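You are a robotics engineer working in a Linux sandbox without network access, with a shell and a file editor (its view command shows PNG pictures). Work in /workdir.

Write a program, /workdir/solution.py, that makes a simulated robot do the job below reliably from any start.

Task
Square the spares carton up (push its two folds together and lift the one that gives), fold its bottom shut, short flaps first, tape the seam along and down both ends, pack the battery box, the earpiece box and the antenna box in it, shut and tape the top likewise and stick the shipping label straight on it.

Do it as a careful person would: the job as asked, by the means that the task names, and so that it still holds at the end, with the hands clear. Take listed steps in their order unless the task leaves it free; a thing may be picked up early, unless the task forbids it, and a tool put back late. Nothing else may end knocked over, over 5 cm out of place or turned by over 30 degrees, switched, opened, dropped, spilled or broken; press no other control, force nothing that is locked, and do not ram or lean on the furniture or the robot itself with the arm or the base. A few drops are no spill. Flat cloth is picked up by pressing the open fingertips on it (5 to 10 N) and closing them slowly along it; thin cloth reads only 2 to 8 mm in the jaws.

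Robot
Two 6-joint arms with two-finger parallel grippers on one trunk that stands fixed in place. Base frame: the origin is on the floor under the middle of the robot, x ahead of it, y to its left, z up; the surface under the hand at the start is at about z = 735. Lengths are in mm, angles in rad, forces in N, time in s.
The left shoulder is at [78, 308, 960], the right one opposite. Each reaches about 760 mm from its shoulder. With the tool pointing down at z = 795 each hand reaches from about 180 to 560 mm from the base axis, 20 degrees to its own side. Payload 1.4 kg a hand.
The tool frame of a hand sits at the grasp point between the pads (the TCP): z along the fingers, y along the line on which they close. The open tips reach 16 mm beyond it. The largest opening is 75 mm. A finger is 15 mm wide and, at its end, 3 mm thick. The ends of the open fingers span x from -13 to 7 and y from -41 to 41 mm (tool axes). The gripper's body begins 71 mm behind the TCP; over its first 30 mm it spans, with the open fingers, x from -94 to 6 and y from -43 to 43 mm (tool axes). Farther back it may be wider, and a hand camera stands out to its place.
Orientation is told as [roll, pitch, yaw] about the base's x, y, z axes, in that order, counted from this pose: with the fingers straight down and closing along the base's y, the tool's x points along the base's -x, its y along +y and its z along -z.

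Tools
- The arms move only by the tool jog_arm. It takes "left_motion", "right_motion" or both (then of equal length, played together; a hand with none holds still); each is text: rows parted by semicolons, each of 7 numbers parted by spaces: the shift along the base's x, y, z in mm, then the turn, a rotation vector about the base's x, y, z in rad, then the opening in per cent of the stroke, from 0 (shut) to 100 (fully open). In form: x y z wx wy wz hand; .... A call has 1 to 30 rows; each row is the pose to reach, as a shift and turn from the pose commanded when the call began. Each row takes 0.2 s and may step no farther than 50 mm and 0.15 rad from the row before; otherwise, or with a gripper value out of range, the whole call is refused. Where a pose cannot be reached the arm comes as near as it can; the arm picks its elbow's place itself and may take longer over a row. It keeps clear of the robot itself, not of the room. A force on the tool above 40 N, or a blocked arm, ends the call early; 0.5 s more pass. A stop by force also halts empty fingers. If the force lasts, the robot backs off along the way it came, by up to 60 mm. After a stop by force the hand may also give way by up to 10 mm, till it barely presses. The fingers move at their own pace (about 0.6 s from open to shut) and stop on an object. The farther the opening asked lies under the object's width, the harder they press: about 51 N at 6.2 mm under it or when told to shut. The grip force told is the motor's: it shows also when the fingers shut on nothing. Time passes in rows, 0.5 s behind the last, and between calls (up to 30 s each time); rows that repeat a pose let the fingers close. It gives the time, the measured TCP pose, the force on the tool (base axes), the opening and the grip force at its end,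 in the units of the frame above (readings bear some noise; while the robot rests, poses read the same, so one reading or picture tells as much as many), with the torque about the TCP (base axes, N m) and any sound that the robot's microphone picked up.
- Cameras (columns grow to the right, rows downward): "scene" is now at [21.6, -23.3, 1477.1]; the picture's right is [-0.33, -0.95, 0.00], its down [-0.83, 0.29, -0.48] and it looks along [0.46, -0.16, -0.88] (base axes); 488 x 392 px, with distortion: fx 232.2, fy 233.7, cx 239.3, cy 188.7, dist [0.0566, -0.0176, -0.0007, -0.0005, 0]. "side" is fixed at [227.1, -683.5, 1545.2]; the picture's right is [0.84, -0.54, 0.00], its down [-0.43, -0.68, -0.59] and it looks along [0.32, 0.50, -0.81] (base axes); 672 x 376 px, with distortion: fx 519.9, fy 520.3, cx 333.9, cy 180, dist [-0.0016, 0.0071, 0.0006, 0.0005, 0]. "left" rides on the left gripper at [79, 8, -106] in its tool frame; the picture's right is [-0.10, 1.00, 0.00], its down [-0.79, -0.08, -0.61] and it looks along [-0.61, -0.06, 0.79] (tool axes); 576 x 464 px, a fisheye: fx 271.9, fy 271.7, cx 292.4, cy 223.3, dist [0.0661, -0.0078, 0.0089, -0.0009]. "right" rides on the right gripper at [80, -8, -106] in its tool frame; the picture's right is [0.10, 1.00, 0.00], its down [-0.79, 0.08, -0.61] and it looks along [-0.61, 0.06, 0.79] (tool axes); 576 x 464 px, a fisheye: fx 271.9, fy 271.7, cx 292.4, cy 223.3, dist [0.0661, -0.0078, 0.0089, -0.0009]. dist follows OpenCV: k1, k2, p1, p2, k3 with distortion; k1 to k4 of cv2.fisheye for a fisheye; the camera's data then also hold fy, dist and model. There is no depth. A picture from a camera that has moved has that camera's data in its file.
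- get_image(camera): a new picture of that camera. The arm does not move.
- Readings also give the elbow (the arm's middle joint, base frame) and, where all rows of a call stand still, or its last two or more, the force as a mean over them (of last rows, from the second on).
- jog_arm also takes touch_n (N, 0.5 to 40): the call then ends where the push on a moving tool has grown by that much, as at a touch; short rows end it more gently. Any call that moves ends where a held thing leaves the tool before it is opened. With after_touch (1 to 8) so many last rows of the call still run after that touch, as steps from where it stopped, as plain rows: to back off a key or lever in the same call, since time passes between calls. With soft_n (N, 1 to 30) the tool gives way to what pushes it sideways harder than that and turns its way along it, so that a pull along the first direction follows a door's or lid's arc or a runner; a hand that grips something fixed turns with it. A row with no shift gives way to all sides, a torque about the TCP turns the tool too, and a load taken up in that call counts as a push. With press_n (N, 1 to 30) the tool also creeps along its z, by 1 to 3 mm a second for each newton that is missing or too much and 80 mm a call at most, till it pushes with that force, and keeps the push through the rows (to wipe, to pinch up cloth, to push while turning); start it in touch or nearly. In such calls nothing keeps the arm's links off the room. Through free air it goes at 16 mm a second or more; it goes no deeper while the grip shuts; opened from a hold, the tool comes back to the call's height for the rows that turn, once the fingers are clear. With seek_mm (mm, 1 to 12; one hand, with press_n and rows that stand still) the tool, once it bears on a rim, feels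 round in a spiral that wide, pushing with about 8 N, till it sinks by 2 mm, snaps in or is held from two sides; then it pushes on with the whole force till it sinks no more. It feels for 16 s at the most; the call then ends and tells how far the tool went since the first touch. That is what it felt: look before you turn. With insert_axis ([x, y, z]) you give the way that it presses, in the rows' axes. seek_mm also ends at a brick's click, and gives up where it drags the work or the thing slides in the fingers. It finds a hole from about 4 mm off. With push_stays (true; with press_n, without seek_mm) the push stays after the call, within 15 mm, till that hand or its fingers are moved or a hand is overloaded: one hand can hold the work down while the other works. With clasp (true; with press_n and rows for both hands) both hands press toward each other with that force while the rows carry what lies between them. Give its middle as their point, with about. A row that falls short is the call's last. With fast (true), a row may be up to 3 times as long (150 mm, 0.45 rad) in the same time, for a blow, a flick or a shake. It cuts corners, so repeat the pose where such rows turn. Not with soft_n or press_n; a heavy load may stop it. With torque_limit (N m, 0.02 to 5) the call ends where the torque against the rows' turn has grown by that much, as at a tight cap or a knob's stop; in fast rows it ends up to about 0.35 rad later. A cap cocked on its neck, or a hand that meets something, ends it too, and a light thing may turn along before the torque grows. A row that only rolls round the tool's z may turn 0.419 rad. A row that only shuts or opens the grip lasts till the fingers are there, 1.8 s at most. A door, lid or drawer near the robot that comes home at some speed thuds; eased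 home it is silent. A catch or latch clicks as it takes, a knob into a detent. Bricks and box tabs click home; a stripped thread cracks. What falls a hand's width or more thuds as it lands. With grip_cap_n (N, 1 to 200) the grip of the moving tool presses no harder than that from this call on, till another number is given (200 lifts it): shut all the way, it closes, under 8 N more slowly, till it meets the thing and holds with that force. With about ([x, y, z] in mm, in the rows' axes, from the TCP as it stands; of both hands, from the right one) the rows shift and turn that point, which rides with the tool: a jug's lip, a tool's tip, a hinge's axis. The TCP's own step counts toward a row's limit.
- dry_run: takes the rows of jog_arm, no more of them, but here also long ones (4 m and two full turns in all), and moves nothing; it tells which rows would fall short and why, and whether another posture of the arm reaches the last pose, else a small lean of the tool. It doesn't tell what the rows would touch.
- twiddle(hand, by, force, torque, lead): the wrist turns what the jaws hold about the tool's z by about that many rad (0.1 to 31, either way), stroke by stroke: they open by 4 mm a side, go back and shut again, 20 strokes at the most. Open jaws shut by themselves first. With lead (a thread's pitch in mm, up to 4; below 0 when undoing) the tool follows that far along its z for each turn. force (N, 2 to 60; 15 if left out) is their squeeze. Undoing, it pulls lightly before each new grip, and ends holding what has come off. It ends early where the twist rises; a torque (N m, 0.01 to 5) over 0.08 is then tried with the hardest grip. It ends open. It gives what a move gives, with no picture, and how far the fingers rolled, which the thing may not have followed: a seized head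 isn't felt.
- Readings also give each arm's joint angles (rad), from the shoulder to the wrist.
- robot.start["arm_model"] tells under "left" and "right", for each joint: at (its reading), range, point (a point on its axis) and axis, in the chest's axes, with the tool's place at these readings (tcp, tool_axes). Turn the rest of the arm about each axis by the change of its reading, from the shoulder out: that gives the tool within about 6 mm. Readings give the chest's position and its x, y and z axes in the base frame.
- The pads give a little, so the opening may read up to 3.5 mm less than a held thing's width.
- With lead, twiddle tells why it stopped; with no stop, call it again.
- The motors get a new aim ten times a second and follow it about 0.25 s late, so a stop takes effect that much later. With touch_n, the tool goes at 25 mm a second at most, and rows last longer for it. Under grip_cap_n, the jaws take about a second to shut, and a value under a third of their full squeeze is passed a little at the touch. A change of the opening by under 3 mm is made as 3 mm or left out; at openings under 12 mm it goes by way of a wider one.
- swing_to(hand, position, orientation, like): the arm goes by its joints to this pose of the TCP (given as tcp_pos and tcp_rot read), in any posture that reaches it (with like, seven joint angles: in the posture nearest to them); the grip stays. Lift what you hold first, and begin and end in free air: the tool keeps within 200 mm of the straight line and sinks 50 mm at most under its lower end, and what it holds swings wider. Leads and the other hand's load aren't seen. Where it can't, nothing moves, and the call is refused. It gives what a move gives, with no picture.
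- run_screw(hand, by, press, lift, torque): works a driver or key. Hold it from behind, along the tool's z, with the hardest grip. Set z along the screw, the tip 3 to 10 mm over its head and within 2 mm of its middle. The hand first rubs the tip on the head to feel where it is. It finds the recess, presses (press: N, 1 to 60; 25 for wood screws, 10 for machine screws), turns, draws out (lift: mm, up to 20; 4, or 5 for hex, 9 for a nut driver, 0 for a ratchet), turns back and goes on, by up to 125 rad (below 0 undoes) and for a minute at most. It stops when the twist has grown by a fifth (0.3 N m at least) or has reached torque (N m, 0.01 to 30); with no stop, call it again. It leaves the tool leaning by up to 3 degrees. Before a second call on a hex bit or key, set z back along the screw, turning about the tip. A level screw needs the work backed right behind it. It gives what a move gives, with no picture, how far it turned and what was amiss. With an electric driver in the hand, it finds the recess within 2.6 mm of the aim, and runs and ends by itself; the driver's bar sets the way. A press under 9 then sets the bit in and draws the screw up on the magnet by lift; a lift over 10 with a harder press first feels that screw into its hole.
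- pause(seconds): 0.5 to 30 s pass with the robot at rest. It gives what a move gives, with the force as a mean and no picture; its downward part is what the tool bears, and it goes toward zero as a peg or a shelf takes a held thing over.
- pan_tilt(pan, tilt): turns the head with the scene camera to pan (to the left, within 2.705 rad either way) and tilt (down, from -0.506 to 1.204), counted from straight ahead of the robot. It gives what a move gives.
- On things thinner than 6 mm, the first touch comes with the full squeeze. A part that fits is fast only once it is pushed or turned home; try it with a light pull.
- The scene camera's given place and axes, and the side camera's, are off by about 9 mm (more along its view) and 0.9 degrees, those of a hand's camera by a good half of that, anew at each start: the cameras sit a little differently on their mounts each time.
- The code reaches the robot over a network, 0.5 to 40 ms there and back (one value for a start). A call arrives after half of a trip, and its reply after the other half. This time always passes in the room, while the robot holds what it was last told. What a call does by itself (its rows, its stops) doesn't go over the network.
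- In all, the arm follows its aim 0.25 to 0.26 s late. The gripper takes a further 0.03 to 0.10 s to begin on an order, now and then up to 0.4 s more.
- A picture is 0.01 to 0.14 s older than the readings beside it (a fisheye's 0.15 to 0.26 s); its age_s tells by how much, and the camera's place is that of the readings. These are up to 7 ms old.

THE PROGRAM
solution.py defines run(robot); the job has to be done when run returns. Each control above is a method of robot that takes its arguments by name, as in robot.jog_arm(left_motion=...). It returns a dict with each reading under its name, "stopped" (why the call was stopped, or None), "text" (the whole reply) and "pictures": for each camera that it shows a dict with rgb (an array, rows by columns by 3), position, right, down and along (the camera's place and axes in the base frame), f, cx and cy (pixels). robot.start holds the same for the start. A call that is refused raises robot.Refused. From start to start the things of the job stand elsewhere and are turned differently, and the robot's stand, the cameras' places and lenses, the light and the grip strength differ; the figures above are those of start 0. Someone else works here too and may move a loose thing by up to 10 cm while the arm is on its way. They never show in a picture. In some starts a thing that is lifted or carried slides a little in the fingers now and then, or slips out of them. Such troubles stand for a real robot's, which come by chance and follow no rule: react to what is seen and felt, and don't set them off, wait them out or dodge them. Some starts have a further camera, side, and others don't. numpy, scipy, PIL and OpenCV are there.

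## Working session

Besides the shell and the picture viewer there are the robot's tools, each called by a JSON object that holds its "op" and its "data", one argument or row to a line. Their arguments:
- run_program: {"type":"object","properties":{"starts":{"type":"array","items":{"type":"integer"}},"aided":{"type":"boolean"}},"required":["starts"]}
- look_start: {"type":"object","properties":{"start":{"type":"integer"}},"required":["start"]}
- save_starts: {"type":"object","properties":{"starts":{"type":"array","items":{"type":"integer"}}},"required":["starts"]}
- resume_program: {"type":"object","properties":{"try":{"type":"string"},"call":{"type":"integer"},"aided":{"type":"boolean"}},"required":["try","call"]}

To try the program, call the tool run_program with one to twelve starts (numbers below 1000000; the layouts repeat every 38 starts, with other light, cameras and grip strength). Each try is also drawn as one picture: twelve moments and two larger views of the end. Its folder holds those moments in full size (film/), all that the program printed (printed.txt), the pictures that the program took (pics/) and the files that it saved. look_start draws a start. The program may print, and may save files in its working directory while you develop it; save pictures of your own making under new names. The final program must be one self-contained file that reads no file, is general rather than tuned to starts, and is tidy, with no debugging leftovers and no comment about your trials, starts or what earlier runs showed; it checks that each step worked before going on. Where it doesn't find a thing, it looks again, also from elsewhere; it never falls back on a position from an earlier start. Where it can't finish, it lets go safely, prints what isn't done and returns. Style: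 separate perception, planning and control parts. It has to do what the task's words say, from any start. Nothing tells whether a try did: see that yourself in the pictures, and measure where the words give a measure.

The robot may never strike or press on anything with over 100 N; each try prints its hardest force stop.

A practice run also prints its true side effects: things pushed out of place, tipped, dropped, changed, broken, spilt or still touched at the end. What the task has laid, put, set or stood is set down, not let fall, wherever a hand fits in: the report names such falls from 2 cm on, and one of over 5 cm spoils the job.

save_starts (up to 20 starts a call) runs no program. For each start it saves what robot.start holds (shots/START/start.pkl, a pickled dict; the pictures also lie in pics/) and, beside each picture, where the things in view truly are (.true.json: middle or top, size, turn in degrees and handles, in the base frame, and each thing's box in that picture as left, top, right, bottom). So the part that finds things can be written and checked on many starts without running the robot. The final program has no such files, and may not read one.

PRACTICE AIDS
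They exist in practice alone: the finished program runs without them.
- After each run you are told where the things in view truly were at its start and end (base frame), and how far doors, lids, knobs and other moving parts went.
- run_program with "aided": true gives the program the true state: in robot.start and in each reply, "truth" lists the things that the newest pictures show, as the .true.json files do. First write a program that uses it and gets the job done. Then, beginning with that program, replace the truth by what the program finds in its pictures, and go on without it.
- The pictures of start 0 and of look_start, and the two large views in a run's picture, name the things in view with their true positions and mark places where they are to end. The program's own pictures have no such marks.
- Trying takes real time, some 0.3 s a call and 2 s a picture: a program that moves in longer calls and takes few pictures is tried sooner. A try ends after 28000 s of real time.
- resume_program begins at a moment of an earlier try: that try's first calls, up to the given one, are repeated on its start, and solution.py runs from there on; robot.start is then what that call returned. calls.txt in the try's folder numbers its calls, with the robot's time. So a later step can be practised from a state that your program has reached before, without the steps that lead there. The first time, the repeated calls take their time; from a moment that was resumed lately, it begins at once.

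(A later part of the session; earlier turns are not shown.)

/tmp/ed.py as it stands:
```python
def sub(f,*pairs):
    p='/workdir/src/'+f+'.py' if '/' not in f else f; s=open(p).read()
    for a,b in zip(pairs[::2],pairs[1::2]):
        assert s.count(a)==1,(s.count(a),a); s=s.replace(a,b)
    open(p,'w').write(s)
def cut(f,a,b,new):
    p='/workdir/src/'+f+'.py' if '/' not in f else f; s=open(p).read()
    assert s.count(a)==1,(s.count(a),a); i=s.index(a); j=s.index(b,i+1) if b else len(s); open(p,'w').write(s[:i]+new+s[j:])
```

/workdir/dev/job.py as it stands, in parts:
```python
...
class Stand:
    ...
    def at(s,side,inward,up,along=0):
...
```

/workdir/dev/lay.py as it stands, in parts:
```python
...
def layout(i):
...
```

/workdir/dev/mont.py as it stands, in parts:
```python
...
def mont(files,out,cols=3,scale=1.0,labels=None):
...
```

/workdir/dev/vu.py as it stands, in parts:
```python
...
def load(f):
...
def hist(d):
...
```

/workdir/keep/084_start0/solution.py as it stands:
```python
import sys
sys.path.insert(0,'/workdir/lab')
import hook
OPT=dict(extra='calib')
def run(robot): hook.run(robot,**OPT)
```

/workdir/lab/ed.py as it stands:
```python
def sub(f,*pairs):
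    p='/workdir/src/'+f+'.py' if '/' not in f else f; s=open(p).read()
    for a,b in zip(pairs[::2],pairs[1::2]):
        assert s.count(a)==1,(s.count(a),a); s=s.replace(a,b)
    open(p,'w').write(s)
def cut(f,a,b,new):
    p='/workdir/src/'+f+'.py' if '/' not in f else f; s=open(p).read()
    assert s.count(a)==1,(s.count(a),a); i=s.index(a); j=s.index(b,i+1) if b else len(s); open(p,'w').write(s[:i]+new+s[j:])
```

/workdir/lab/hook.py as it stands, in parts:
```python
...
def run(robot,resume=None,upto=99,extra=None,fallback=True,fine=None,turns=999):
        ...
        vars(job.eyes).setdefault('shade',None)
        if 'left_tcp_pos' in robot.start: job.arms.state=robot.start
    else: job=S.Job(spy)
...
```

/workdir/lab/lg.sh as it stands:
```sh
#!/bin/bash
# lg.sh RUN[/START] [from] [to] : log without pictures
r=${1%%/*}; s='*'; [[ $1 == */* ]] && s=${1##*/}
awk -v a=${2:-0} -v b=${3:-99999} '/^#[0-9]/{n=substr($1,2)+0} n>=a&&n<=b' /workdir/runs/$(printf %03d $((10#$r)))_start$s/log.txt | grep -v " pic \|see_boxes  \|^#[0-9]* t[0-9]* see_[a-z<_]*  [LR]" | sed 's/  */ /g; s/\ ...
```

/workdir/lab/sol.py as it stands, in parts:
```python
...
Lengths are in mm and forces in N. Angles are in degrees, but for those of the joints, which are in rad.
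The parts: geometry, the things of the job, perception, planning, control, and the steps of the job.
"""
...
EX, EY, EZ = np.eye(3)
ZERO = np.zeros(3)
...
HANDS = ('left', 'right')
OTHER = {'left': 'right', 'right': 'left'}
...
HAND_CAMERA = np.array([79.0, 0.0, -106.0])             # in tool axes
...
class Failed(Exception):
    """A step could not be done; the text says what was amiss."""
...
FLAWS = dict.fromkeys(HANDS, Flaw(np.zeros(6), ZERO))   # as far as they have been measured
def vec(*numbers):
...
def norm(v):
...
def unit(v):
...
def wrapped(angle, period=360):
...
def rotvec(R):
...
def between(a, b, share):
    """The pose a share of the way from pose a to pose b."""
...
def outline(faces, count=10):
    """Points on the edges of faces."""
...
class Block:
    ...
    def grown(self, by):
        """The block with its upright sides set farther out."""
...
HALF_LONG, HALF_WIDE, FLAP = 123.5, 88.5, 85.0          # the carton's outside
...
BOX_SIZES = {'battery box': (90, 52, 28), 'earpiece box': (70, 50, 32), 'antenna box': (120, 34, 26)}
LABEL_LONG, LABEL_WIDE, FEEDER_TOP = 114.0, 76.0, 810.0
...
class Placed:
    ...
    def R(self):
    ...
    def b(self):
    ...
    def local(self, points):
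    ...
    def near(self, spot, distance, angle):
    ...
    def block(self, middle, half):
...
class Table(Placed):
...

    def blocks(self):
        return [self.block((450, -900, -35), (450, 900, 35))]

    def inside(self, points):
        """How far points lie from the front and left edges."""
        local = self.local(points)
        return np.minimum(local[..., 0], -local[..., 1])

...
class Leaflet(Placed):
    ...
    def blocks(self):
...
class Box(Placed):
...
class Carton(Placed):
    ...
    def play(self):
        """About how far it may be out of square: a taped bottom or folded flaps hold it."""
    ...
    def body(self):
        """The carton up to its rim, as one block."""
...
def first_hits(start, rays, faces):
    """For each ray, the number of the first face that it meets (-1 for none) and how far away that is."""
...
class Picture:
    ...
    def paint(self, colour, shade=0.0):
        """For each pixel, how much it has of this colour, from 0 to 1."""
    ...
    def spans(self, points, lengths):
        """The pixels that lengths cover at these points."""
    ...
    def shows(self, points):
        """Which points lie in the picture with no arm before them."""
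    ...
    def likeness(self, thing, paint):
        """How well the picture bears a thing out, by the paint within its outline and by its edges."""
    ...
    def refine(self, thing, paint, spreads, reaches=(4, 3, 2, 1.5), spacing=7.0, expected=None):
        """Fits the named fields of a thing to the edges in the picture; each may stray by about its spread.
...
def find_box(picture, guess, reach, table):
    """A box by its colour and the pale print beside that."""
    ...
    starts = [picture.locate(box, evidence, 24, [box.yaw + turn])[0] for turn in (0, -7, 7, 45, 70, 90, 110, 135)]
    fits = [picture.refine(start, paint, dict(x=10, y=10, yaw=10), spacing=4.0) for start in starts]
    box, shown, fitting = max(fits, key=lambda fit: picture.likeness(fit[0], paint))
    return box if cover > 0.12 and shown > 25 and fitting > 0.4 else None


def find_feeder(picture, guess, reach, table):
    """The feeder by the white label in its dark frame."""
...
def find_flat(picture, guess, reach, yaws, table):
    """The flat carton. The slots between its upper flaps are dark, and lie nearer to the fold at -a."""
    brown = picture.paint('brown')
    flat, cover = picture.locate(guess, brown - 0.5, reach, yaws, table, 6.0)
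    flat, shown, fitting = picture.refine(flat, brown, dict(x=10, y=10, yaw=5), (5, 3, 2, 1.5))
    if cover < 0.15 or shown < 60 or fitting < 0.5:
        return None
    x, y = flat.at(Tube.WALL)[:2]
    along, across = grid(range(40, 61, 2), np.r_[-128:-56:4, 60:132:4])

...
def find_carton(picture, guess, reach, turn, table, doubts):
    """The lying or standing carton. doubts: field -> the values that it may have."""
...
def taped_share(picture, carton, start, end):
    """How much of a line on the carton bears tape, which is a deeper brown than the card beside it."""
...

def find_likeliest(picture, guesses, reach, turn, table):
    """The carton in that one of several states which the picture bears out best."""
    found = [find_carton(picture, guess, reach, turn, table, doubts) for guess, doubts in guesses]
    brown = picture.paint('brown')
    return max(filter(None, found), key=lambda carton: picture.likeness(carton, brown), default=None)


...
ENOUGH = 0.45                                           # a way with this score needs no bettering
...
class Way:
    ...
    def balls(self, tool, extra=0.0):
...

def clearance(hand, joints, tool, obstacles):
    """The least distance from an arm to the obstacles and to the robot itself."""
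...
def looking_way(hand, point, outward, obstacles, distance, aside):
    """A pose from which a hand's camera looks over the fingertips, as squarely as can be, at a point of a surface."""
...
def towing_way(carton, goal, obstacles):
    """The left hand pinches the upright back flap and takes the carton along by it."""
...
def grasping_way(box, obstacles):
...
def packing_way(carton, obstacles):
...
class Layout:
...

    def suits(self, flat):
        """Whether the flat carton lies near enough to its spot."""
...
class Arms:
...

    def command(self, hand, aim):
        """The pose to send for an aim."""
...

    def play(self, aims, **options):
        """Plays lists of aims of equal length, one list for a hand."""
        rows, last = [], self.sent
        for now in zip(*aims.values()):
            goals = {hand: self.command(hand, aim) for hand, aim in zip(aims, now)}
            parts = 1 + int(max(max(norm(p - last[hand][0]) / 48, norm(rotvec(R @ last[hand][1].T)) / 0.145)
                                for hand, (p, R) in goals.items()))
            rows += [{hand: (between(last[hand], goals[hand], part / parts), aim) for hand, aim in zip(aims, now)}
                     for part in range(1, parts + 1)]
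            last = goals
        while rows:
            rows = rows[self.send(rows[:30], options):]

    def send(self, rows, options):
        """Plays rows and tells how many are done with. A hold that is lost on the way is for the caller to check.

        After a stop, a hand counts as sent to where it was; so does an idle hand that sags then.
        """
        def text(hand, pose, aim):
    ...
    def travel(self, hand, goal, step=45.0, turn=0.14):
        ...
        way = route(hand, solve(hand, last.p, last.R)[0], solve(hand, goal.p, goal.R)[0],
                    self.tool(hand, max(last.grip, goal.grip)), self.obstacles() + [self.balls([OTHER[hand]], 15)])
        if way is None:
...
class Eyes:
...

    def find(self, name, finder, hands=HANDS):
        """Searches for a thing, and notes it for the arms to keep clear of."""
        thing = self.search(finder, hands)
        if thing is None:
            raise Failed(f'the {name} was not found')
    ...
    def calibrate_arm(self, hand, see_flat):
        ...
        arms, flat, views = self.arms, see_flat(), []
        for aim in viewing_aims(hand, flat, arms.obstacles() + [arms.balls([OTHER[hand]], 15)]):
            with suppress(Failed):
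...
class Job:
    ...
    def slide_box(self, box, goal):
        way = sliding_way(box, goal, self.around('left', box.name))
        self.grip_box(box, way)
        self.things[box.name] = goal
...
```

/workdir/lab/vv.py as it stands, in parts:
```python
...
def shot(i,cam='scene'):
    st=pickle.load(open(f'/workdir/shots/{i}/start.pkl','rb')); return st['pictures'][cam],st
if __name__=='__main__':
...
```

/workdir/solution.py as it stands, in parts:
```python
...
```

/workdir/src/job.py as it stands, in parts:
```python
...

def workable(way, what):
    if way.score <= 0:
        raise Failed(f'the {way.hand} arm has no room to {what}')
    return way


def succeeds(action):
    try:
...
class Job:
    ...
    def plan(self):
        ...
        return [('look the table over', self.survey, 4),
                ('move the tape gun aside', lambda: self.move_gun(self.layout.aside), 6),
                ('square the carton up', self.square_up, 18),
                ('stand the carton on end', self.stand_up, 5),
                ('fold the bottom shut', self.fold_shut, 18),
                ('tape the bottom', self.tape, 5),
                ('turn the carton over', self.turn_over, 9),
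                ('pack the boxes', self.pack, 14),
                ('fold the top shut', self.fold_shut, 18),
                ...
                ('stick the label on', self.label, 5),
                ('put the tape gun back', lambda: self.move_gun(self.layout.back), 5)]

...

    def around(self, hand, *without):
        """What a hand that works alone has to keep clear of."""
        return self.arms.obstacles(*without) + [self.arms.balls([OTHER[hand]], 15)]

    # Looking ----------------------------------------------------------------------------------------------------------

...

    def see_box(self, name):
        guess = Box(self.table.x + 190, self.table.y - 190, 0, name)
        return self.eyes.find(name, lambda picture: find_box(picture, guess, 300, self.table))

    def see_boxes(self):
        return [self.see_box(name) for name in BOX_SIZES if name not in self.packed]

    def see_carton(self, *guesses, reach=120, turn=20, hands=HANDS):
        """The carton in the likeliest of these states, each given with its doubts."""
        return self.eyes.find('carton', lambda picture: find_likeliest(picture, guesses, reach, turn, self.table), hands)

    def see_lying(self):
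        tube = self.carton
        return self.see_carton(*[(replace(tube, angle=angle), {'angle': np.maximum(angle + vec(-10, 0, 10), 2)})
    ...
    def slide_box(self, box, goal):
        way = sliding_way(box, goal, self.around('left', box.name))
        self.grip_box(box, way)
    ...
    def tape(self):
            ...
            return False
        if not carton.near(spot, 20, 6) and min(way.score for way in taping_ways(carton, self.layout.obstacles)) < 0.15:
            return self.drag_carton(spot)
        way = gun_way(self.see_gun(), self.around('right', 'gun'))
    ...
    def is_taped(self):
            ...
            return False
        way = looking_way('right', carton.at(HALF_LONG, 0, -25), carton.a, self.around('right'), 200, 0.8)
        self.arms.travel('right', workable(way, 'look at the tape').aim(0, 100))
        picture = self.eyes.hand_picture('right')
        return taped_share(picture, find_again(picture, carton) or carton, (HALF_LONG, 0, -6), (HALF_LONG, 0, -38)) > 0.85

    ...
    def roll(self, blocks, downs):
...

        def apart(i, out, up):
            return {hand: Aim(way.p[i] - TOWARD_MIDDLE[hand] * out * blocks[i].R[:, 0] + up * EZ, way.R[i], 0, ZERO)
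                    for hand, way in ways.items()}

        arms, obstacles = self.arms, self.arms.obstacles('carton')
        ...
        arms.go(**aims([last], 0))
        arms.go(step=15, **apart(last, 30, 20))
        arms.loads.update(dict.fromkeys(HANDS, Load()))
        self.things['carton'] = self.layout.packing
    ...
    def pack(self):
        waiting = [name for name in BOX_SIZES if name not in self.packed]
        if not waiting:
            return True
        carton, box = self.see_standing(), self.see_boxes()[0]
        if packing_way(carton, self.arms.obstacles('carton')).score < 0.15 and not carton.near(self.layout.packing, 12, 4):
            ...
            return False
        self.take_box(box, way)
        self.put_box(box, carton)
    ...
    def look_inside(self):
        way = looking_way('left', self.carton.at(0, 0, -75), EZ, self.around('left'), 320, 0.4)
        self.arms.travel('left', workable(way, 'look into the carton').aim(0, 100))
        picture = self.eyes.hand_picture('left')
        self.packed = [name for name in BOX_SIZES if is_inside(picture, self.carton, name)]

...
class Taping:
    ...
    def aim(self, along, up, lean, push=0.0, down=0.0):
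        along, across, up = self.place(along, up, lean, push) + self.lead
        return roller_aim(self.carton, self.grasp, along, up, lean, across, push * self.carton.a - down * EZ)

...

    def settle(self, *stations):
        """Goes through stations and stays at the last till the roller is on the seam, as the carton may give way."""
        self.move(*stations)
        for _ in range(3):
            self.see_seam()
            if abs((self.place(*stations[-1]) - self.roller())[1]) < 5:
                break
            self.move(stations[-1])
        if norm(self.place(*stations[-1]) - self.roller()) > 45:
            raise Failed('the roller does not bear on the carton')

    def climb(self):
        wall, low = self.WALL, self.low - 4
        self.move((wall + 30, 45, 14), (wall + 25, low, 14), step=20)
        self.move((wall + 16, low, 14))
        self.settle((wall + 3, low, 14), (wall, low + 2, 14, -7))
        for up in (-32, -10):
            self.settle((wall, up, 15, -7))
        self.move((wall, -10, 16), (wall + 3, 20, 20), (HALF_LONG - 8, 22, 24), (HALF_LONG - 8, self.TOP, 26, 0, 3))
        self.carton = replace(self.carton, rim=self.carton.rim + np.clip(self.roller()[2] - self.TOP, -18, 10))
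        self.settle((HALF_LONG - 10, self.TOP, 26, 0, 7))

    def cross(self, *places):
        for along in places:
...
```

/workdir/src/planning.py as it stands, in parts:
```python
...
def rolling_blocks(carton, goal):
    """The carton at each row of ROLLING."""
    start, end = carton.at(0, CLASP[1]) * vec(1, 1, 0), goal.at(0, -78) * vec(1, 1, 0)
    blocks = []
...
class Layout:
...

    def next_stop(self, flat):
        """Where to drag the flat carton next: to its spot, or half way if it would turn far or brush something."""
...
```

```bash
cd /workdir && export OMP_NUM_THREADS=1 PYTHONPATH=$PYTHONPATH:lab:tmp && cat > tmp/a.py <<'E'
from vv import *
E=eyes('97/5'); print([(n,e['file'][-10:]) for n,e in E.items() if 255<n<310])
ims=[draw(pic(E[n]),[],1.5) for n in E if 255<n<310 and 'right' in E[n]['file']]
ims.append(draw(pic(E[305]),[],4,(vec(422,-292,820),85)))
mont(ims,'/tmp/v.png',2,1)
j=job_at('97/5',302); A=j.arms
for n,f,kw,st,who in stream(rundir('97/5')+'/hist.pkl'):
    if n in (298,299,300,301,302,303):
        A.state=st; p,R=A.pose('right'); now={x['name']:x for x in st.get('truth') or []}; K=true_carton(S,now)
        print(n,K.local(A.point('right')),'cam',K.local(p+R@HAND_CAMERA),(K.R.T@R).round(2).T.tolist(), st['right_wrist_force'], st.get('heard'))
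E
python3 tmp/a.py
```

```text
[(260, '290_scene.'), (261, '291_scene.'), (263, '293_right.'), (265, '295_scene.'), (266, '296_scene.'), (269, '299_scene.'), (279, '309_scene.'), (280, '310_scene.'), (305, '336_scene.'), (307, '338_scene.'), (309, '340_scene.')]
298 [117.3  67.6 -88.9] cam [181.2 -62.3 -76.1] [[-0.14, -0.74, -0.66], [-0.78, -0.33, 0.53], [-0.61, 0.59, -0.53]] [3.5, -9.2, 0.2] None
299 [ 116.4   65.6 -124.9] cam [ 179.6  -64.7 -112.4] [[-0.14, -0.74, -0.66], [-0.78, -0.33, 0.53], [-0.61, 0.59, -0.53]] [2.9, -8.4, 1.0] None
300 [115.   61.7 -76.9] cam [180.  -67.6 -62.9] [[-0.12, -0.74, -0.66], [-0.78, -0.34, 0.53], [-0.61, 0.58, -0.54]] [2.3, -8.7, 3.1] None
301 [121.4  64.1 -79.3] cam [178.1 -69.  -65.5] [[-0.16, -0.73, -0.66], [-0.81, -0.29, 0.52], [-0.57, 0.62, -0.54]] [0.0, 0.3, 1.1] None
302 [126.6  64.8 -61.9] cam [176.9 -70.7 -46.9] [[-0.2, -0.73, -0.66], [-0.82, -0.25, 0.52], [-0.54, 0.64, -0.55]] [-4.9, 1.1, 1.3] None
303 [ 201.3 -181.4  147. ] cam [ 167.8 -292.4  234.7] [[-0.27, -0.9, -0.34], [-0.96, 0.29, 0.0], [0.1, 0.33, -0.94]] [2.8, -5.2, 3.2] None
```

View /tmp/v.png

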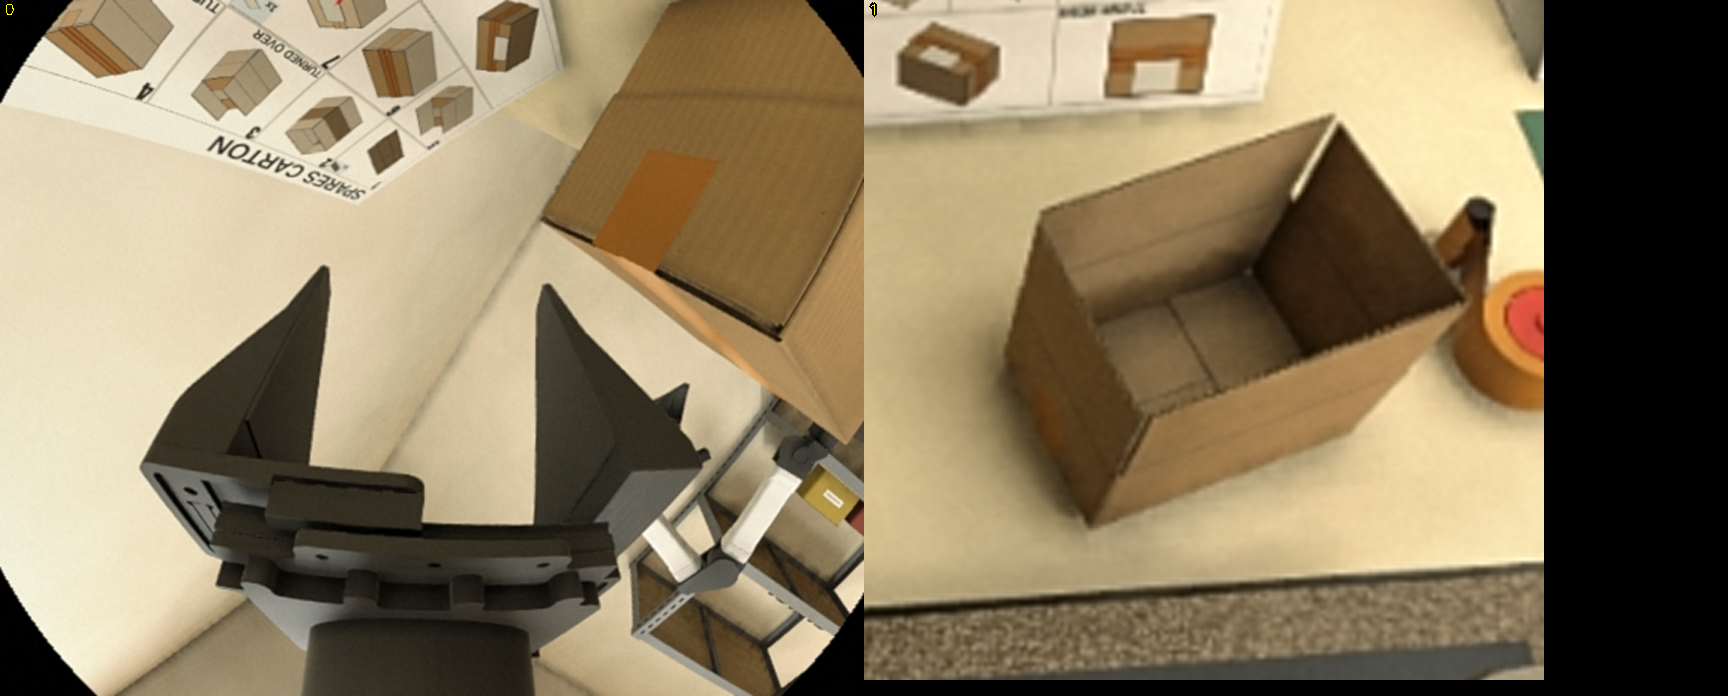

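```bash
cd /workdir && export OMP_NUM_THREADS=1 PYTHONPATH=$PYTHONPATH:lab:tmp && cp -r src tmp/src_097 && cat > tmp/e.py <<'E'
from ed import *
cut('control','''    def play(self, aims''','''    def send(''','''    def play(self, aims, **options):
        """Plays lists of aims of equal length, one list for a hand."""
        rows = [{hand: (self.command(hand, aim), aim) for hand, aim in zip(aims, now)} for now in zip(*aims.values())]
        while rows:
            rows = list(self.bridged(rows))
            rows = rows[self.send(rows[:30], options):]

    def bridged(self, rows):
        """The rows, with more between them where a step would be too long."""
        last = self.sent
        for row in rows:
            parts = 1 + int(max(max(norm(p - last[hand][0]) / 48, norm(rotvec(R @ last[hand][1].T)) / 0.145)
                                for hand, ((p, R), _) in row.items()))
            for part in range(1, parts + 1):
                yield {hand: (between(last[hand], pose, part / parts), aim) for hand, (pose, aim) in row.items()}
            last = {hand: pose for hand, (pose, _) in row.items()}

''')
sub('things','''    def blocks(self):
        return [self.block((26, 0, 37.5), (59, 60, 37.5))]
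''','''    def blocks(self):
        return [self.block((26, 0, 37.5), (59, 60, 37.5)), self.block((-45, 0, 75), (12, LABEL_WIDE / 2, 2))]

    def faces(self):
        """Its body, without the label's free end."""
        return self.blocks()[0].faces()
''')
sub('planning','goal.at(0, -78)','goal.at(0, -85)')
sub('perception','''    found = [find_carton(picture, guess, reach, turn, table, doubts) for guess, doubts in guesses]
    brown = picture.paint('brown')
    return max(filter(None, found), key=lambda carton: picture.likeness(carton, brown), default=None)
''','''    brown = picture.paint('brown')
    for reach, turn in ((120, turn), (260, 2 * turn)):
        found = [find_carton(picture, guess, reach, turn, table, doubts) for guess, doubts in guesses]
        if any(found):
            return max(filter(None, found), key=lambda carton: picture.likeness(carton, brown))
    return None
''','def find_likeliest(picture, guesses, reach, turn, table):','def find_likeliest(picture, guesses, turn, table):')
sub('job','''    def see_carton(self, *guesses, reach=120, turn=20, hands=HANDS):''','''    def see_carton(self, *guesses, turn=20):''',
'''find_likeliest(picture, guesses, reach, turn, self.table), hands)''','''find_likeliest(picture, guesses, turn, self.table))''',
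'''        arms.go(step=15, **apart(last, 30, 20))
''','''        arms.go(step=15, **apart(last, 12, 35))
''','''        def apart(i, out, up):
            return {hand: Aim(way.p[i] - TOWARD_MIDDLE[hand] * out * blocks[i].R[:, 0] + up * EZ, way.R[i], 0, ZERO)
                    for hand, way in ways.items()}
''','''        def apart(i, out, back):
            return {hand: Aim(way.p[i] - TOWARD_MIDDLE[hand] * out * blocks[i].R[:, 0] - back * way.R[i][:, 2],
                              way.R[i], 0, ZERO) for hand, way in ways.items()}
''',
"""self.tape, 5),
                ('turn""","""self.tape, 14),
                ('turn""","""self.tape, 5),
                ('stick the label on', self.label, 5),""","""self.tape, 14),
                ('stick the label on', self.label, 6),""","self.layout.back), 5)","self.layout.back), 8)","self.layout.aside), 6)","self.layout.aside), 8)","self.pack, 14)","self.pack, 20)","self.stand_up, 5)","self.stand_up, 7)","self.turn_over, 9)","self.turn_over, 10)",
'''        if not carton.near(spot, 20, 6) and min(way.score for way in taping_ways(carton, self.layout.obstacles)) < 0.15:
''','''        if not self.layout.suits_taping(carton):
''')
sub('planning','''    def next_stop(self, flat):''','''    def suits_taping(self, carton):
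        spot = self.taping[carton.rim]
        return carton.near(spot, 20, 6) or carton.near(spot, 35, 9) and min(self.taping_scores(carton)) > 0.25

    def next_stop(self, flat):''')
E
python3 tmp/e.py; grep -n "reach=\|see_carton(" src/job.py lab/extras.py lab/hook.py | cut -c1-170; cat lab/boxset.py | head -50; grep -n "taping_scores" -B1 -A8 src/planning.py | sed -n 12,30p
```

```text
src/job.py:121:    def see_carton(self, *guesses, turn=20):
src/job.py:127:        return self.see_carton(*[(replace(tube, angle=angle), {'angle': np.maximum(angle + vec(-10, 0, 10), 2)})
src/job.py:133:        return self.see_carton((self.carton, doubts))
src/job.py:317:            self.see_carton((self.carton, {}), (self.layout.flat.toward(spot, 0.5), {'angle': (80, 90, 100)}), turn=30)
src/job.py:418:        carton, spot = self.see_carton(ajar, (self.carton.shut(), {})), self.layout.taping[self.carton.rim]
src/job.py:463:        carton = self.see_carton((spot.put(self.carton), {}), turn=25)
src/job.py:562:        carton = self.see_carton((self.carton, {}))
lab/extras.py:61:    K=job.see_carton((job.carton.shut(),{}))
from vv import *
def boxset():
    out=[]; seen=set()
    for d in sorted(glob.glob('/workdir/runs/*/eye.pkl')):
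        r=d.split('/')[-2]; r='%d/%s'%(int(r[:3]),r.split('start')[1])
        try: E=eyes(r)
        except Exception as x: continue
        for n,e in E.items():
            if e['cam']=='scene' and e['who'].startswith('see_') and 'table' in e['things']:
                for k in BOX_SIZES:
                    t=tr(e,k)
                    if t is None or abs(t.floor-735)>3 or e['truth'][k]['tilt']>5: continue
                    key=(r.split('/')[1],k,round(t.x/10),round(t.y/10),tuple(np.round(e['data']['along'],1)) if 'data' in e else 0,e['who'][:7])
                    if key in seen or not e['who'].startswith('see_box'): continue
                    seen.add(key); out.append((e['id'],pic(e),t,e['things']['table']))
    for i in sorted(map(int,os.listdir('/workdir/shots'))):
        d,st=shot(i); FLAWS.update(dict.fromkeys(HANDS,Flaw())) if False else None
        P=Picture(d,arms_of(st)); T=shot_truth(i); tb=find_table(P)
        for k in BOX_SIZES:
            t=true_thing(S,T,k)
            if t is not None and tb is not None and P.shows(outline(t.faces())).all(): out.append(('s%d'%i,P,t,tb))
    return out
def test(L,f):
    bad=[];err=[]
    for i,P,t,tb in L:
        b=f(P,Box(tb.x+190,tb.y-190,0,t.name),300,tb)
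        if b is None: bad.append((i,t.name[:3],'none')); continue
        e=np.r_[b.xy-t.xy,wrapped(b.yaw-t.yaw,180)]
        if abs(e[2])>7 or norm(e[:2])>(10 if i[0]!='s' else 40): bad.append((i,t.name[:3],e.round().tolist()))
        elif i[0]!='s': err.append(e)
    print(len(L),'bad',len(bad),bad[:12],'err',np.mean(err,0),np.std(err,0))
633-
634:    def taping_scores(self, carton):
635-        yield from self.carton_scores(carton)
636-        yield room([carton], self.home.blocks()) / 50
637-        yield from (way.score + 0.1 for way in taping_ways(carton, self.obstacles))
638-        yield towing_way(carton, carton, self.obstacles).score + 0.1
639-        yield from (long_folding_way(carton, side, self.obstacles).score + 0.15 for side in LONG_FLAPS)
640-
641-    def packing_scores(self, carton):
642-        yield from self.carton_scores(carton)
--
674-        spot = self.taping[carton.rim]
675:        return carton.near(spot, 20, 6) or carton.near(spot, 35, 9) and min(self.taping_scores(carton)) > 0.25
676-
677-    def next_stop(self, flat):
678-        """Where to drag the flat carton next: to its spot, or half way if it would turn far or brush something."""
679-        def scores(stop):
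680-            yield (self.table.inside(stop.at(Tube.WALL / 2)) - 60) / 60
681-            yield (room(swept(flat, stop, self.flat), self.early) + 10) / 40
```

```bash
cd /workdir && export OMP_NUM_THREADS=1 PYTHONPATH=$PYTHONPATH:lab:tmp && cat > tmp/e.py <<'E'
from ed import *
sub('planning','''        return carton.near(spot, 20, 6) or carton.near(spot, 35, 9) and min(self.taping_scores(carton)) > 0.25
''','''        score = min(way.score for way in taping_ways(carton, self.obstacles))
        return carton.near(spot, 20, 6) or carton.near(spot, 35, 9) and score > 0.15
''')
sub('perception','''    fits = [picture.refine(start, paint, dict(x=10, y=10, yaw=10), spacing=4.0) for start in starts]
''','''    reaches = np.geomspace(max(4, picture.spans(box.origin, 10)), 1.5, 4).round(1)
    fits = [picture.refine(start, paint, dict(x=10, y=10, yaw=10), reaches, 4.0) for start in starts]
''')
E
python3 tmp/e.py; python3 lab/build.py; cat > tmp/a.py <<'E'
from vv import *
import time
out=[];ims=[];lab=[]
for r in ['97/%d'%s for s in (0,2,3,5,6,7,18,27)]:
    E=eyes(r); j=job_at(r); fl=dict(FLAWS); H={n:st for n,f,kw,st,who in stream(rundir(r)+'/hist.pkl')}
    for n,e in E.items():
        if e['cam']!='left' or 'confirm' in e['who'] or 'grip_box' in e['who']: continue
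        m=max(k for k in H if k<n and 'left_tcp_pos' in H[k]); j.arms.state=H[m]; FLAWS.update(fl)
        class R:
            def get_image(s,camera):
                d=json.load(open(e['file']+'json')); d['rgb']=cv2.imread(e['file']+'png')[...,::-1].copy(); return {'pictures':{'left':d}}
        j.eyes.robot=R(); P=j.eyes.hand_picture('left')
        for k in BOX_SIZES:
            t=tr(e,k)
            if t is None or abs(t.floor-735)>3 or not P.shows(outline(t.blocks()[0].grown(10).faces())).all(): continue
            d=t.origin-P.camera.position
            if norm(d)>420 or unit(d)[2]>-0.6 or unit(d)@P.camera.R[:,2]<0.75: continue
            t0=time.time(); b=find_box(P,replace(t,x=t.x+20,y=t.y-15,yaw=0),130,j.table)
            if b is None: print(e['id'],k,'none'); ims.append(draw(P,[t],2,(t.origin,90))); lab.append(e['id']); continue
            er=np.r_[b.xy-t.xy,wrapped(b.yaw-t.yaw,180)]; out.append(er)
            if norm(er)>9: print(e['id'],k,er); ims.append(draw(P,[b],2,(t.origin,90))); lab.append(e['id'])
print(len(out),np.mean(out,0),np.std(out,0),time.time()-t0)
if ims: mont(ims[:10],'/tmp/v.png',5,1,lab[:10])
E
python3 tmp/a.py
```

```text
2784 lines; 17 long
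97/0:26 antenna box [ 0.1 17.9 -0.6]
97/0:28 antenna box [ 5.7 13.6 -1. ]
97/0:34 earpiece box [ 6.4 10.4 -0.9]
97/0:34 antenna box [ 5.6 10.  -0.5]
97/2:26 antenna box none
97/2:32 battery box none
97/3:22 antenna box [ 8.5  6.2 -0.8]
97/3:34 battery box none
97/5:22 earpiece box [ 3.5 11.1  1.7]
97/5:32 earpiece box [ 6.9 13.8  1.6]
97/6:34 battery box none
97/7:24 earpiece box [0.3 9.  1.6]
97/18:24 antenna box [2.7 9.2 0.9]
97/18:34 battery box [1.5 8.9 0. ]
97/27:24 battery box none
28 [1.9 7.  0.1] [3.5 4.  0.8] 0.25051307678222656
```

View /tmp/v.png

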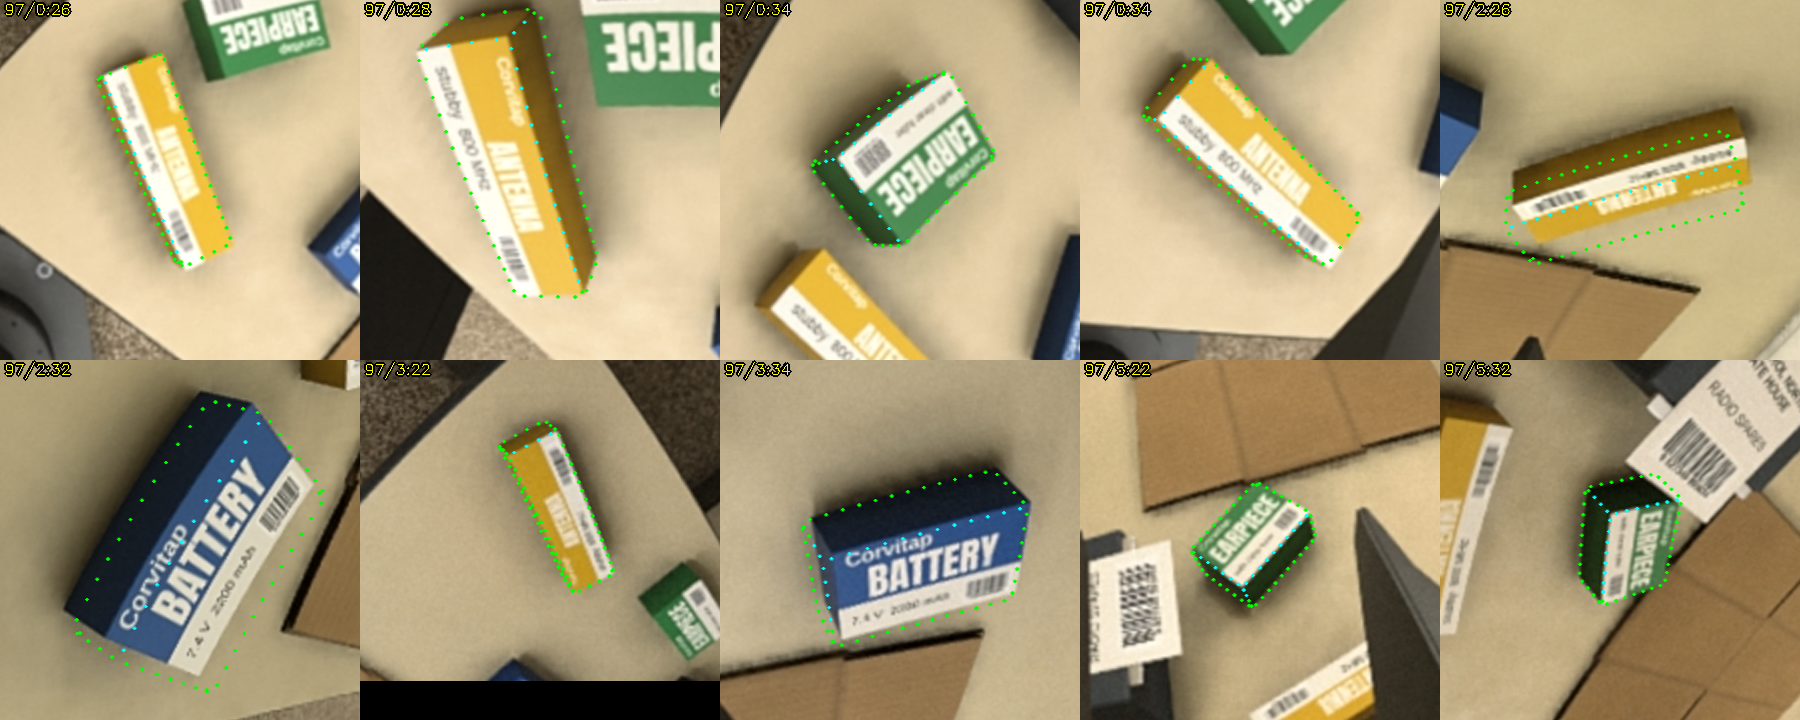

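```bash
cd /workdir && cat lab/hook.py | cut -c1-220; cat lab/build.py | cut -c1-200
```

```text
import pickle,os,sys,time,traceback,glob,io,numpy as np
import sol as S
from tru import *
np.set_printoptions(precision=1,suppress=True,linewidth=200)
_f=None
def log(*a):
    global _f
    if _f is None: _f=open('log.txt','a')
    print(*a,file=_f,flush=True)
KNOWN=('stops so far','stopped','text','t','truth','pictures','chest position','chest axes','head pan, tilt')
def caller():
    f=sys._getframe(2); names=[]
    while f:
        if type(f.f_locals.get('self')).__name__ in('Job','Taping') and f.f_code.co_name not in('repeat','<lambda>'): names.append(f.f_code.co_name)
        f=f.f_back
    return '<'.join(names[:2])
class Spy:
    def __init__(s,robot):
        s._r=robot; s.start=robot.start; s.Refused=robot.Refused; s.n=0; s.T={}; s.all={}; s.hist=open('hist.pkl','ab'); s.said=''; s.job=None; s.t=0; s.heard=''
        s._t(robot.start)
    def _t(s,r):
        if r.get('truth'): s.T={t['name']:t for t in r['truth']}; s.all.update(s.T)
    def __getattr__(s,name):
        f=getattr(s._r,name)
        def g(**kw):
            s.n+=1; who=caller()
            try: r=f(**kw)
            except s.Refused as e:
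                log('#%d %s REFUSED %s'%(s.n,name,e)); raise
            s._t(r); s.t=r.get('t',s.t)
            pickle.dump((s.n,name,kw,{k:v for k,v in r.items() if k not in('pictures','text')},who),s.hist); s.hist.flush()
            if name=='get_image': log('#%d'%s.n,who,'pic',kw['camera']); return r
            if name=='pan_tilt': return r
            hs=[h for h in S.HANDS if h+'_motion' in kw or kw.get('hand')==h]
            ex={k:v for k,v in r.items() if k not in KNOWN and not any(k==h+x for h in S.HANDS for x in('_tcp_pos','_tcp_rot','_wrist_force','_torque','_width','_grip_force','_joint angles','_elbow','_mean force'," joint
            now=show(true_carton(S,s.T)) if s.T else ''
            log('#%d t%.0f'%(s.n,s.t),who,name if name!='jog_arm' else '',*['%s%s F%s w%.1f'%(h[0].upper(),np.array(r[h+'_tcp_pos']).round().astype(int),np.array(r[h+'_wrist_force']).round().astype(int),r[h+'_width']) fo
            s.said=now
            return r
        return g
class P(pickle.Pickler):
    def persistent_id(s,o): return 'robot' if isinstance(o,Spy) else None
def records(run,robot=None):
    class U(pickle.Unpickler):
        def persistent_load(s,k): return robot
    f=open('/workdir/runs/'+run+'/keep.pkl','rb')
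    while True:
        try: yield U(f).load()
        except EOFError: return
S.Job0=S.Job
class Stop(BaseException): pass
def run(robot,resume=None,upto=99,extra=None,fallback=True,fine=None,turns=999):
    spy=Spy(robot); first=0; t0=time.time()
    if resume:
        n,first,job=[k for k in records(resume[0],spy) if k[0]==resume[1]][-1]; spy.n=n
        S.FLAWS.update(getattr(job,'flaws',{}))
        for k,v in dict(overfolded=['left','right']*2*(first in(5,9))).items(): vars(job).setdefault(k,v)
        vars(job.eyes).setdefault('shade',None)
        if 'left_tcp_pos' in robot.start: job.arms.state=robot.start
    else: job=S.Job(spy)
    spy.job=job; eyes=open('eye.pkl','ab')
    said=[]
    def say(*a):
        log('!!',*a); said.append(a[0][:40])
        if len(said)<4: print('#%d'%spy.n,' '.join(a)[:90])
        if said[-3:]==[said[-1]]*3: raise Stop
    S.print=say
    find,picture,hand_picture=S.Eyes.find,S.Eyes.picture,S.Eyes.hand_picture
    def find2(s,name,*a,**k):
        try: t=find(s,name,*a,**k)
        except S.Failed:
            t=true_thing(S,spy.all,name)
            if not fallback or t is None or isinstance(t,str): raise
            if isinstance(t,S.Carton): t=S.replace(t,skew=0,**{f:getattr(s.arms.things[name],f,0) for f in S.SIDES if getattr(t,f)==-99})
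            s.arms.things[name]=t; log('!! FALLBACK',name)
        log('   SEE',name,show(t),'| true',show(true_thing(S,spy.T,name))); return t
    def keep(f,cam):
        def g(s,*a,**k):
            p=f(s,*a,**k); pickle.dump(dict(n=spy.n,cam=cam or a[0],who=caller(),arms=p.arms,mount=s.mounts.get(cam or a[0]),flaws=dict(S.FLAWS),data={k:v for k,v in p.data.items() if k!='rgb'},things=dict(s.arms.things)
               state={k:v for k,v in s.arms.state.items() if k not in('pictures','text','truth')},grasp=job.grasp),eyes); eyes.flush(); return p
        return g
    S.Eyes.find,S.Eyes.picture,S.Eyes.hand_picture=find2,keep(picture,'scene'),keep(hand_picture,None)
    import extras; extras.patch(S,spy,job,log)
    if fine: extras.fine(S,spy,log,*fine)
    count=[0]
    if extra: return getattr(extras,extra)(S,spy,job,log)
    plan=job.plan; keepf=open('keep.pkl','ab')
    def wrap(i,what,step):
        def g():
            count[0]+=1
            if i>upto or count[0]>turns: raise Stop
            job.flaws=dict(S.FLAWS); P(keepf).dump((spy.n,i,job)); keepf.flush()
            log('== %d %s @%d t%.0f cpu%.0f real%.0f'%(i,what,spy.n,spy.t,time.process_time(),time.time()-t0)); return step()
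        return g
    steps=[(what,wrap(i,what,step),turns) for i,(what,step,turns) in enumerate(plan())][first:]
    S.Job.plan=lambda s:steps
    class J:
        def __new__(c,r): return job
    S.Job=J
    job.__class__=S.Job0; S.Job0.__qualname__='Job0'
    try: S.run(spy)
    except Stop: pass
    except Exception: log(traceback.format_exc()); print(traceback.format_exc()[-700:])
    if robot.__class__.__name__!='Fake': robot.pan_tilt(pan=2.6,tilt=0)
    log('== END @%d t%.0f cpu%.0f real%.0f'%(spy.n,spy.t,time.process_time(),time.time()-t0))
"""python3 lab/build.py [final|dev] [TRY CALL]  -> lab/sol.py and solution.py"""
import sys,re,os
parts='geometry things perception planning control eyes job'.split()
text='\n\n'.join(re.sub(r'^from (%s) import \*\n'%'|'.join(parts),'',open(f'/workdir/src/{p}.py').read(),flags=re.M).strip('\n')+'\n' for p in parts)
open('/workdir/lab/sol.py','w').write(text)
a=sys.argv[1:]
if a and a[0]=='final': open('/workdir/solution.py','w').write(text)
elif a and a[0]=='dev':
    open('/workdir/solution.py','w').write(f"import sys\nsys.path.insert(0,'/workdir/lab')\nimport hook\nOPT=dict({','.join(a[1:])})\ndef run(robot): hook.run(robot,**OPT)\n")
print(len(text.split('\n')),'lines;',sum(len(l)>120 for l in text.split('\n')),'long')
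import time,shutil
if a: shutil.copy('/workdir/lab/sol.py','/workdir/keep/src_hist/%s.py'%time.strftime('%d_%H%M%S'))
```

```bash
cd /workdir && export OMP_NUM_THREADS=1 PYTHONPATH=$PYTHONPATH:lab:tmp && cat > tmp/e.py <<'E'
from ed import *
sub('eyes','''    def find(self, name, finder, hands=HANDS):
        """Searches for a thing, and notes it for the arms to keep clear of."""
        thing = self.search(finder, hands)
        if thing is None:''','''    def look_at(self, hand, point, outward, distance, aside=0.4):
        """A picture that a hand takes of a point of a surface."""
        way = looking_way(hand, point, outward, self.arms.around(hand), distance, aside)
        self.arms.travel(hand, workable(way, 'take a look').aim(0, 100))
        return self.hand_picture(hand)

    def find(self, name, finder):
        return self.note(name, self.search(finder))

    def note(self, name, thing):
        """Notes where a thing was found, for the arms to keep clear of it."""
        if thing is None:''',
"arms.obstacles() + [arms.balls([OTHER[hand]], 15)]","arms.around(hand)")
sub('control','''    def command(self, hand, aim):''','''    def around(self, hand, *without):
        """What a hand that works alone has to keep clear of."""
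        return self.obstacles(*without) + [self.balls([OTHER[hand]], 15)]

    def command(self, hand, aim):''',"self.obstacles() + [self.balls([OTHER[hand]], 15)])","self.around(hand))")
cut('job','''    def around(self, hand''','''    # Looking''','')
cut('job','def workable(','def succeeds','')
sub('planning','''def clearance(hand''','''def workable(way, what):
    if way.score <= 0:
        raise Failed(f'the {way.hand} arm has no room to {what}')
    return way


def clearance(hand''')
s=open('src/job.py').read().replace('self.around(','self.arms.around('); open('src/job.py','w').write(s)
cut('job','    def see_box(self','    def see_boxes','''    def see_box(self, name):
        """A box as the head sees it; failing that, as behind the carton, the left hand looks down on it."""
        def finder(picture):
            box = find_box(picture, Box(self.table.x + 190, self.table.y - 190, 0, name), 300, self.table)
            return box if box and not is_hidden(picture, box, self.carton) else None

        box, last = self.eyes.search(finder), self.things.get(name)
        if last and not box:
            outward = unit(EZ + 0.3 * unit(np.r_[last.xy - self.carton.xy, 0]))
            box = find_box(self.eyes.look_at('left', last.origin, outward, 330), last, 150, self.table)
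        return self.eyes.note(name, box)

''')
cut('job',"        way = looking_way('right'","        return taped_share(","""        picture = self.eyes.look_at('right', carton.at(HALF_LONG, 0, -25), carton.a, 200, 0.8)
""")
cut('job',"        way = looking_way('left'","        self.packed = [name","""        picture = self.eyes.look_at('left', self.carton.at(0, 0, -75), EZ, 320)
""")
sub('perception','''def find_feeder(''','''def is_hidden(picture, thing, screen):
    """Whether another thing hides a fair part of a thing's top."""
    rays = outline(thing.blocks()[0].grown(8).faces()[5:]) - picture.camera.position
    return (first_hits(picture.camera.position, unit(rays), screen.faces())[1] < norm(rays) - 30).mean() > 0.1


def find_feeder(''')
cut('job',"        carton, box = self.see_standing(), self.see_boxes()[0]","        self.take_box(box, way)",'''        carton, boxes = self.see_standing(), self.see_boxes()
        box, spot = boxes[0], self.layout.filling(carton, boxes)
        if not carton.near(spot, 5, 2):
            return self.tow(spot)
        way = grasping_way(box, self.arms.around('left', box.name))
        if way.score < 0.05 and self.park_box([carton.body()]):
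            return False
''')
sub('job','''        waiting = [name for name in BOX_SIZES if name not in self.packed]
        if not waiting:
''','''        if len(self.packed) == len(BOX_SIZES):
''')
sub('planning','''    def suits(self, flat):''','''    def filling(self, carton, boxes):
        """Where the carton has to stand so that the left hand can take the first of these boxes and put it in."""
        def scores(spot):
            moved = spot != carton
            if moved:
                yield from self.carton_scores(spot)
                yield room([spot.body()], blocks) / 25
                yield towing_way(carton, spot, self.obstacles).score + 0.3
            yield packing_way(spot, self.obstacles).score + 0.33 - 0.15 * moved
            yield grasping_way(boxes[0], self.obstacles + blocks[1:] + spot.blocks()).score + ENOUGH - least * (1 + moved)

        blocks = [box.blocks()[0] for box in boxes]
        least = min(0.075, grasping_way(boxes[0], self.obstacles + blocks[1:]).score / 2 - 0.01)
        return choose(around(carton, range(-75, 46, 15), range(-75, 76, 15), (-8, 0, 8, 16), 3)
                      if carton.near(self.packing, 60, 20) else [carton] + around(self.packing, (-30, 0), (-30, 0), [0]), scores)

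    def suits(self, flat):''')
cut('job','    def settle(self','    def cross(','''    def settle(self, *stations):
        """Goes through stations and stays at the last till the roller is on the seam, as the carton may give way."""
        self.move(*stations)
        for _ in range(2):
            self.see_seam()
            if abs((self.place(*stations[-1]) - self.roller())[1]) < 5:
                break
            self.move(stations[-1])
        if norm(self.place(*stations[-1]) - self.roller()) > 45:
            raise Failed('the roller does not bear on the carton')

    def climb(self):
        wall, low = self.WALL, self.low - 4
        self.move((wall + 30, 45, 14), (wall + 25, low, 14), step=20)
        self.move((wall + 16, low, 14))
        self.settle((wall + 3, low, 14), (wall, low + 2, 14, -6.5))
        for up in (-36, -18):
            self.settle((wall, up, 15, -6.5))
        self.move((wall, -14, 16), (wall + 3, 20, 20), (HALF_LONG - 8, 22, 24), (HALF_LONG - 8, self.TOP, 26, 0, 3))
        self.carton = replace(self.carton, rim=self.carton.rim + np.clip(self.roller()[2] - self.TOP, -18, 10))
        self.settle((HALF_LONG - 10, self.TOP, 26, 0, 7))

''')
sub('job','''        along, across, up = self.place(along, up, lean, push) + self.lead
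''','''        """A carton that has given way to the roller is pushed the less for it."""
        push = min(push + 0.11 * max(-self.job.carton.local(self.carton.origin)[0] - 3, 0), 0) if push < -1 else push
        along, across, up = self.place(along, up, lean, push) + self.lead
''')
sub('lab/hook.py',"""    find,picture,hand_picture=S.Eyes.find,""","""    find,picture,hand_picture=S.Eyes.note,""","S.Eyes.find,S.Eyes.picture,S.Eyes.hand_picture=find2","S.Eyes.note,S.Eyes.picture,S.Eyes.hand_picture=find2")
E
python3 tmp/e.py; python3 lab/build.py; grep -n "job.around\|self.around\|j.around" lab/*.py src/*.py | cut -c1-120; W=200 lab/lg.sh 097/0 283 305
```

```text
2820 lines; 18 long
lab/extras.py:52:                if S.way_through(h,[S.tip_aim(tip+35*S.EZ,R),S.tip_aim(tip,R)],S.SHUT_HAND,S.lowered(jo
lab/extras.py:63:        w=S.looking_way(h,K.at(sg*124,0,-25),sg*K.a,job.around(h)); log(w.score)
lab/sol.py:1975:                    self.tool(hand, max(last.grip, goal.grip)), self.around(hand))
src/control.py:165:                    self.tool(hand, max(last.grip, goal.grip)), self.around(hand))
#284 t577 hold_seam L[404 -136 959] F[-1 0 8] w74.9 | 486 -184 -41.0 B sk-2.3 LRFB 90 90 79 81
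#285 t578 hold_seam L[399 -131 941] F[0 2 18] w74.9 | 486 -184 -41.0 B sk-2.3 LRFB 90 90 90 90
#286 t586 sight R[545 -229 1165] F[4 -2 0] w21.8 
 ROLLER read [90. 6.2 50. ] seen [91.4 2.2 51.4] true [87.8 1.5 57.2] [14.3 1.6 -0.2]
#289 t588 move R[602 -278 1057] F[0 -2 -3] w21.8 
 aim [161.5 -60. 14. ] read [164. -0. -58.] F [0. 0. -0.] true [159. 3. -52.] [13. 2. -0.] 
#290 t589 move R[595 -271 1052] F[2 -2 -4] w21.8 
 aim [152.5 -60. 14. ] read [153. -0. -63.] F [-0. -0. 1.] true [150. 3. -57.] [13. 2. -0.] 
#291 t591 move R[576 -249 1054] F[10 -6 -2] w21.8 | 477 -167 -37.0 B sk-2.3 LRFB 90 90 90 90
 aim [136.5 -58. 14. -7. ] read [114. 5. -61.] F [-6. -1. -0.] true [136. -9. -54.] [12. 2. -2.] 
#293 t592 move R[574 -232 1056] F[1 -2 -6] w21.8 | 476 -158 -34.0 B sk-2.2 LRFB 90 90 90 90
 aim [136.5 -58. 14. -7. ] read [124. 3. -60.] F [-6. -1. 0.] true [136. -9. -52.] [14. 2. -2.] 
#295 t593 move R[571 -214 1057] F[8 -4 -4] w21.8 | 465 -143 -31.0 B sk-2.2 LRFB 90 90 90 90
 aim [136.5 -58. 14. -7. ] read [113. 4. -59.] F [-6. -0. -0.] true [136. -9. -50.] [12. 2. -2.] 
#297 t594 move R[564 -192 1057] F[5 -3 -4] w21.8 | 451 -128 -28.0 B sk-2.1 LRFB 90 90 90 90
 aim [136.5 -58. 14. -7. ] read [110. 3. -59.] F [-6. 0. -0.] true [137. -7. -51.] [11. 2. -2.] 
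#298 t596 move R[562 -191 1078] F[1 -3 -7] w21.8 {'heard': 'rip'} 
 aim [136.5 -32. 15. -7. ] read [111. 3. -38.] F [-6. -1. 1.] true [135. -6. -30.] [12. 2. -3.] rip
#300 t597 move R[553 -172 1082] F[8 -3 -4] w21.8 | 440 -118 -25.0 B sk-2.0 LRFB 90 90 90 90
 aim [136.5 -32. 15. -7. ] read [115. 3. -34.] F [-6. -1. 1.] true [136. -4. -26.] [12. 2. -4.] 
#302 t598 move R[541 -154 1085] F[-1 -2 -8] w21.8 | 422 -105 -22.0 B sk-1.6 LRFB 90 90 90 90
 aim [136.5 -32. 15. -7. ] read [110. 5. -31.] F [-6. -1. 1.] true [137. -3. -23.] [12. 2. -4.] 
#304 t600 move R[533 -145 1088] F[6 -4 -4] w21.8 | 421 -104 -22.0 B sk-1.5 LRFB 90 90 90 90
 aim [136.5 -32. 15. -7. ] read [128. 1. -28.] F [-7. -0. 0.] true [136. 3. -20.] [14. 2. -1.] 
#305 t601 move R[533 -144 1107] F[4 -3 -7] w21.8 {'heard': 'rip'} 
 aim [136.5 -10. 15. -7. ] read [128. 1. -9.] F [-7. 0. 0.] true [137. 3. 0.] [15. 2. -2.] rip
```

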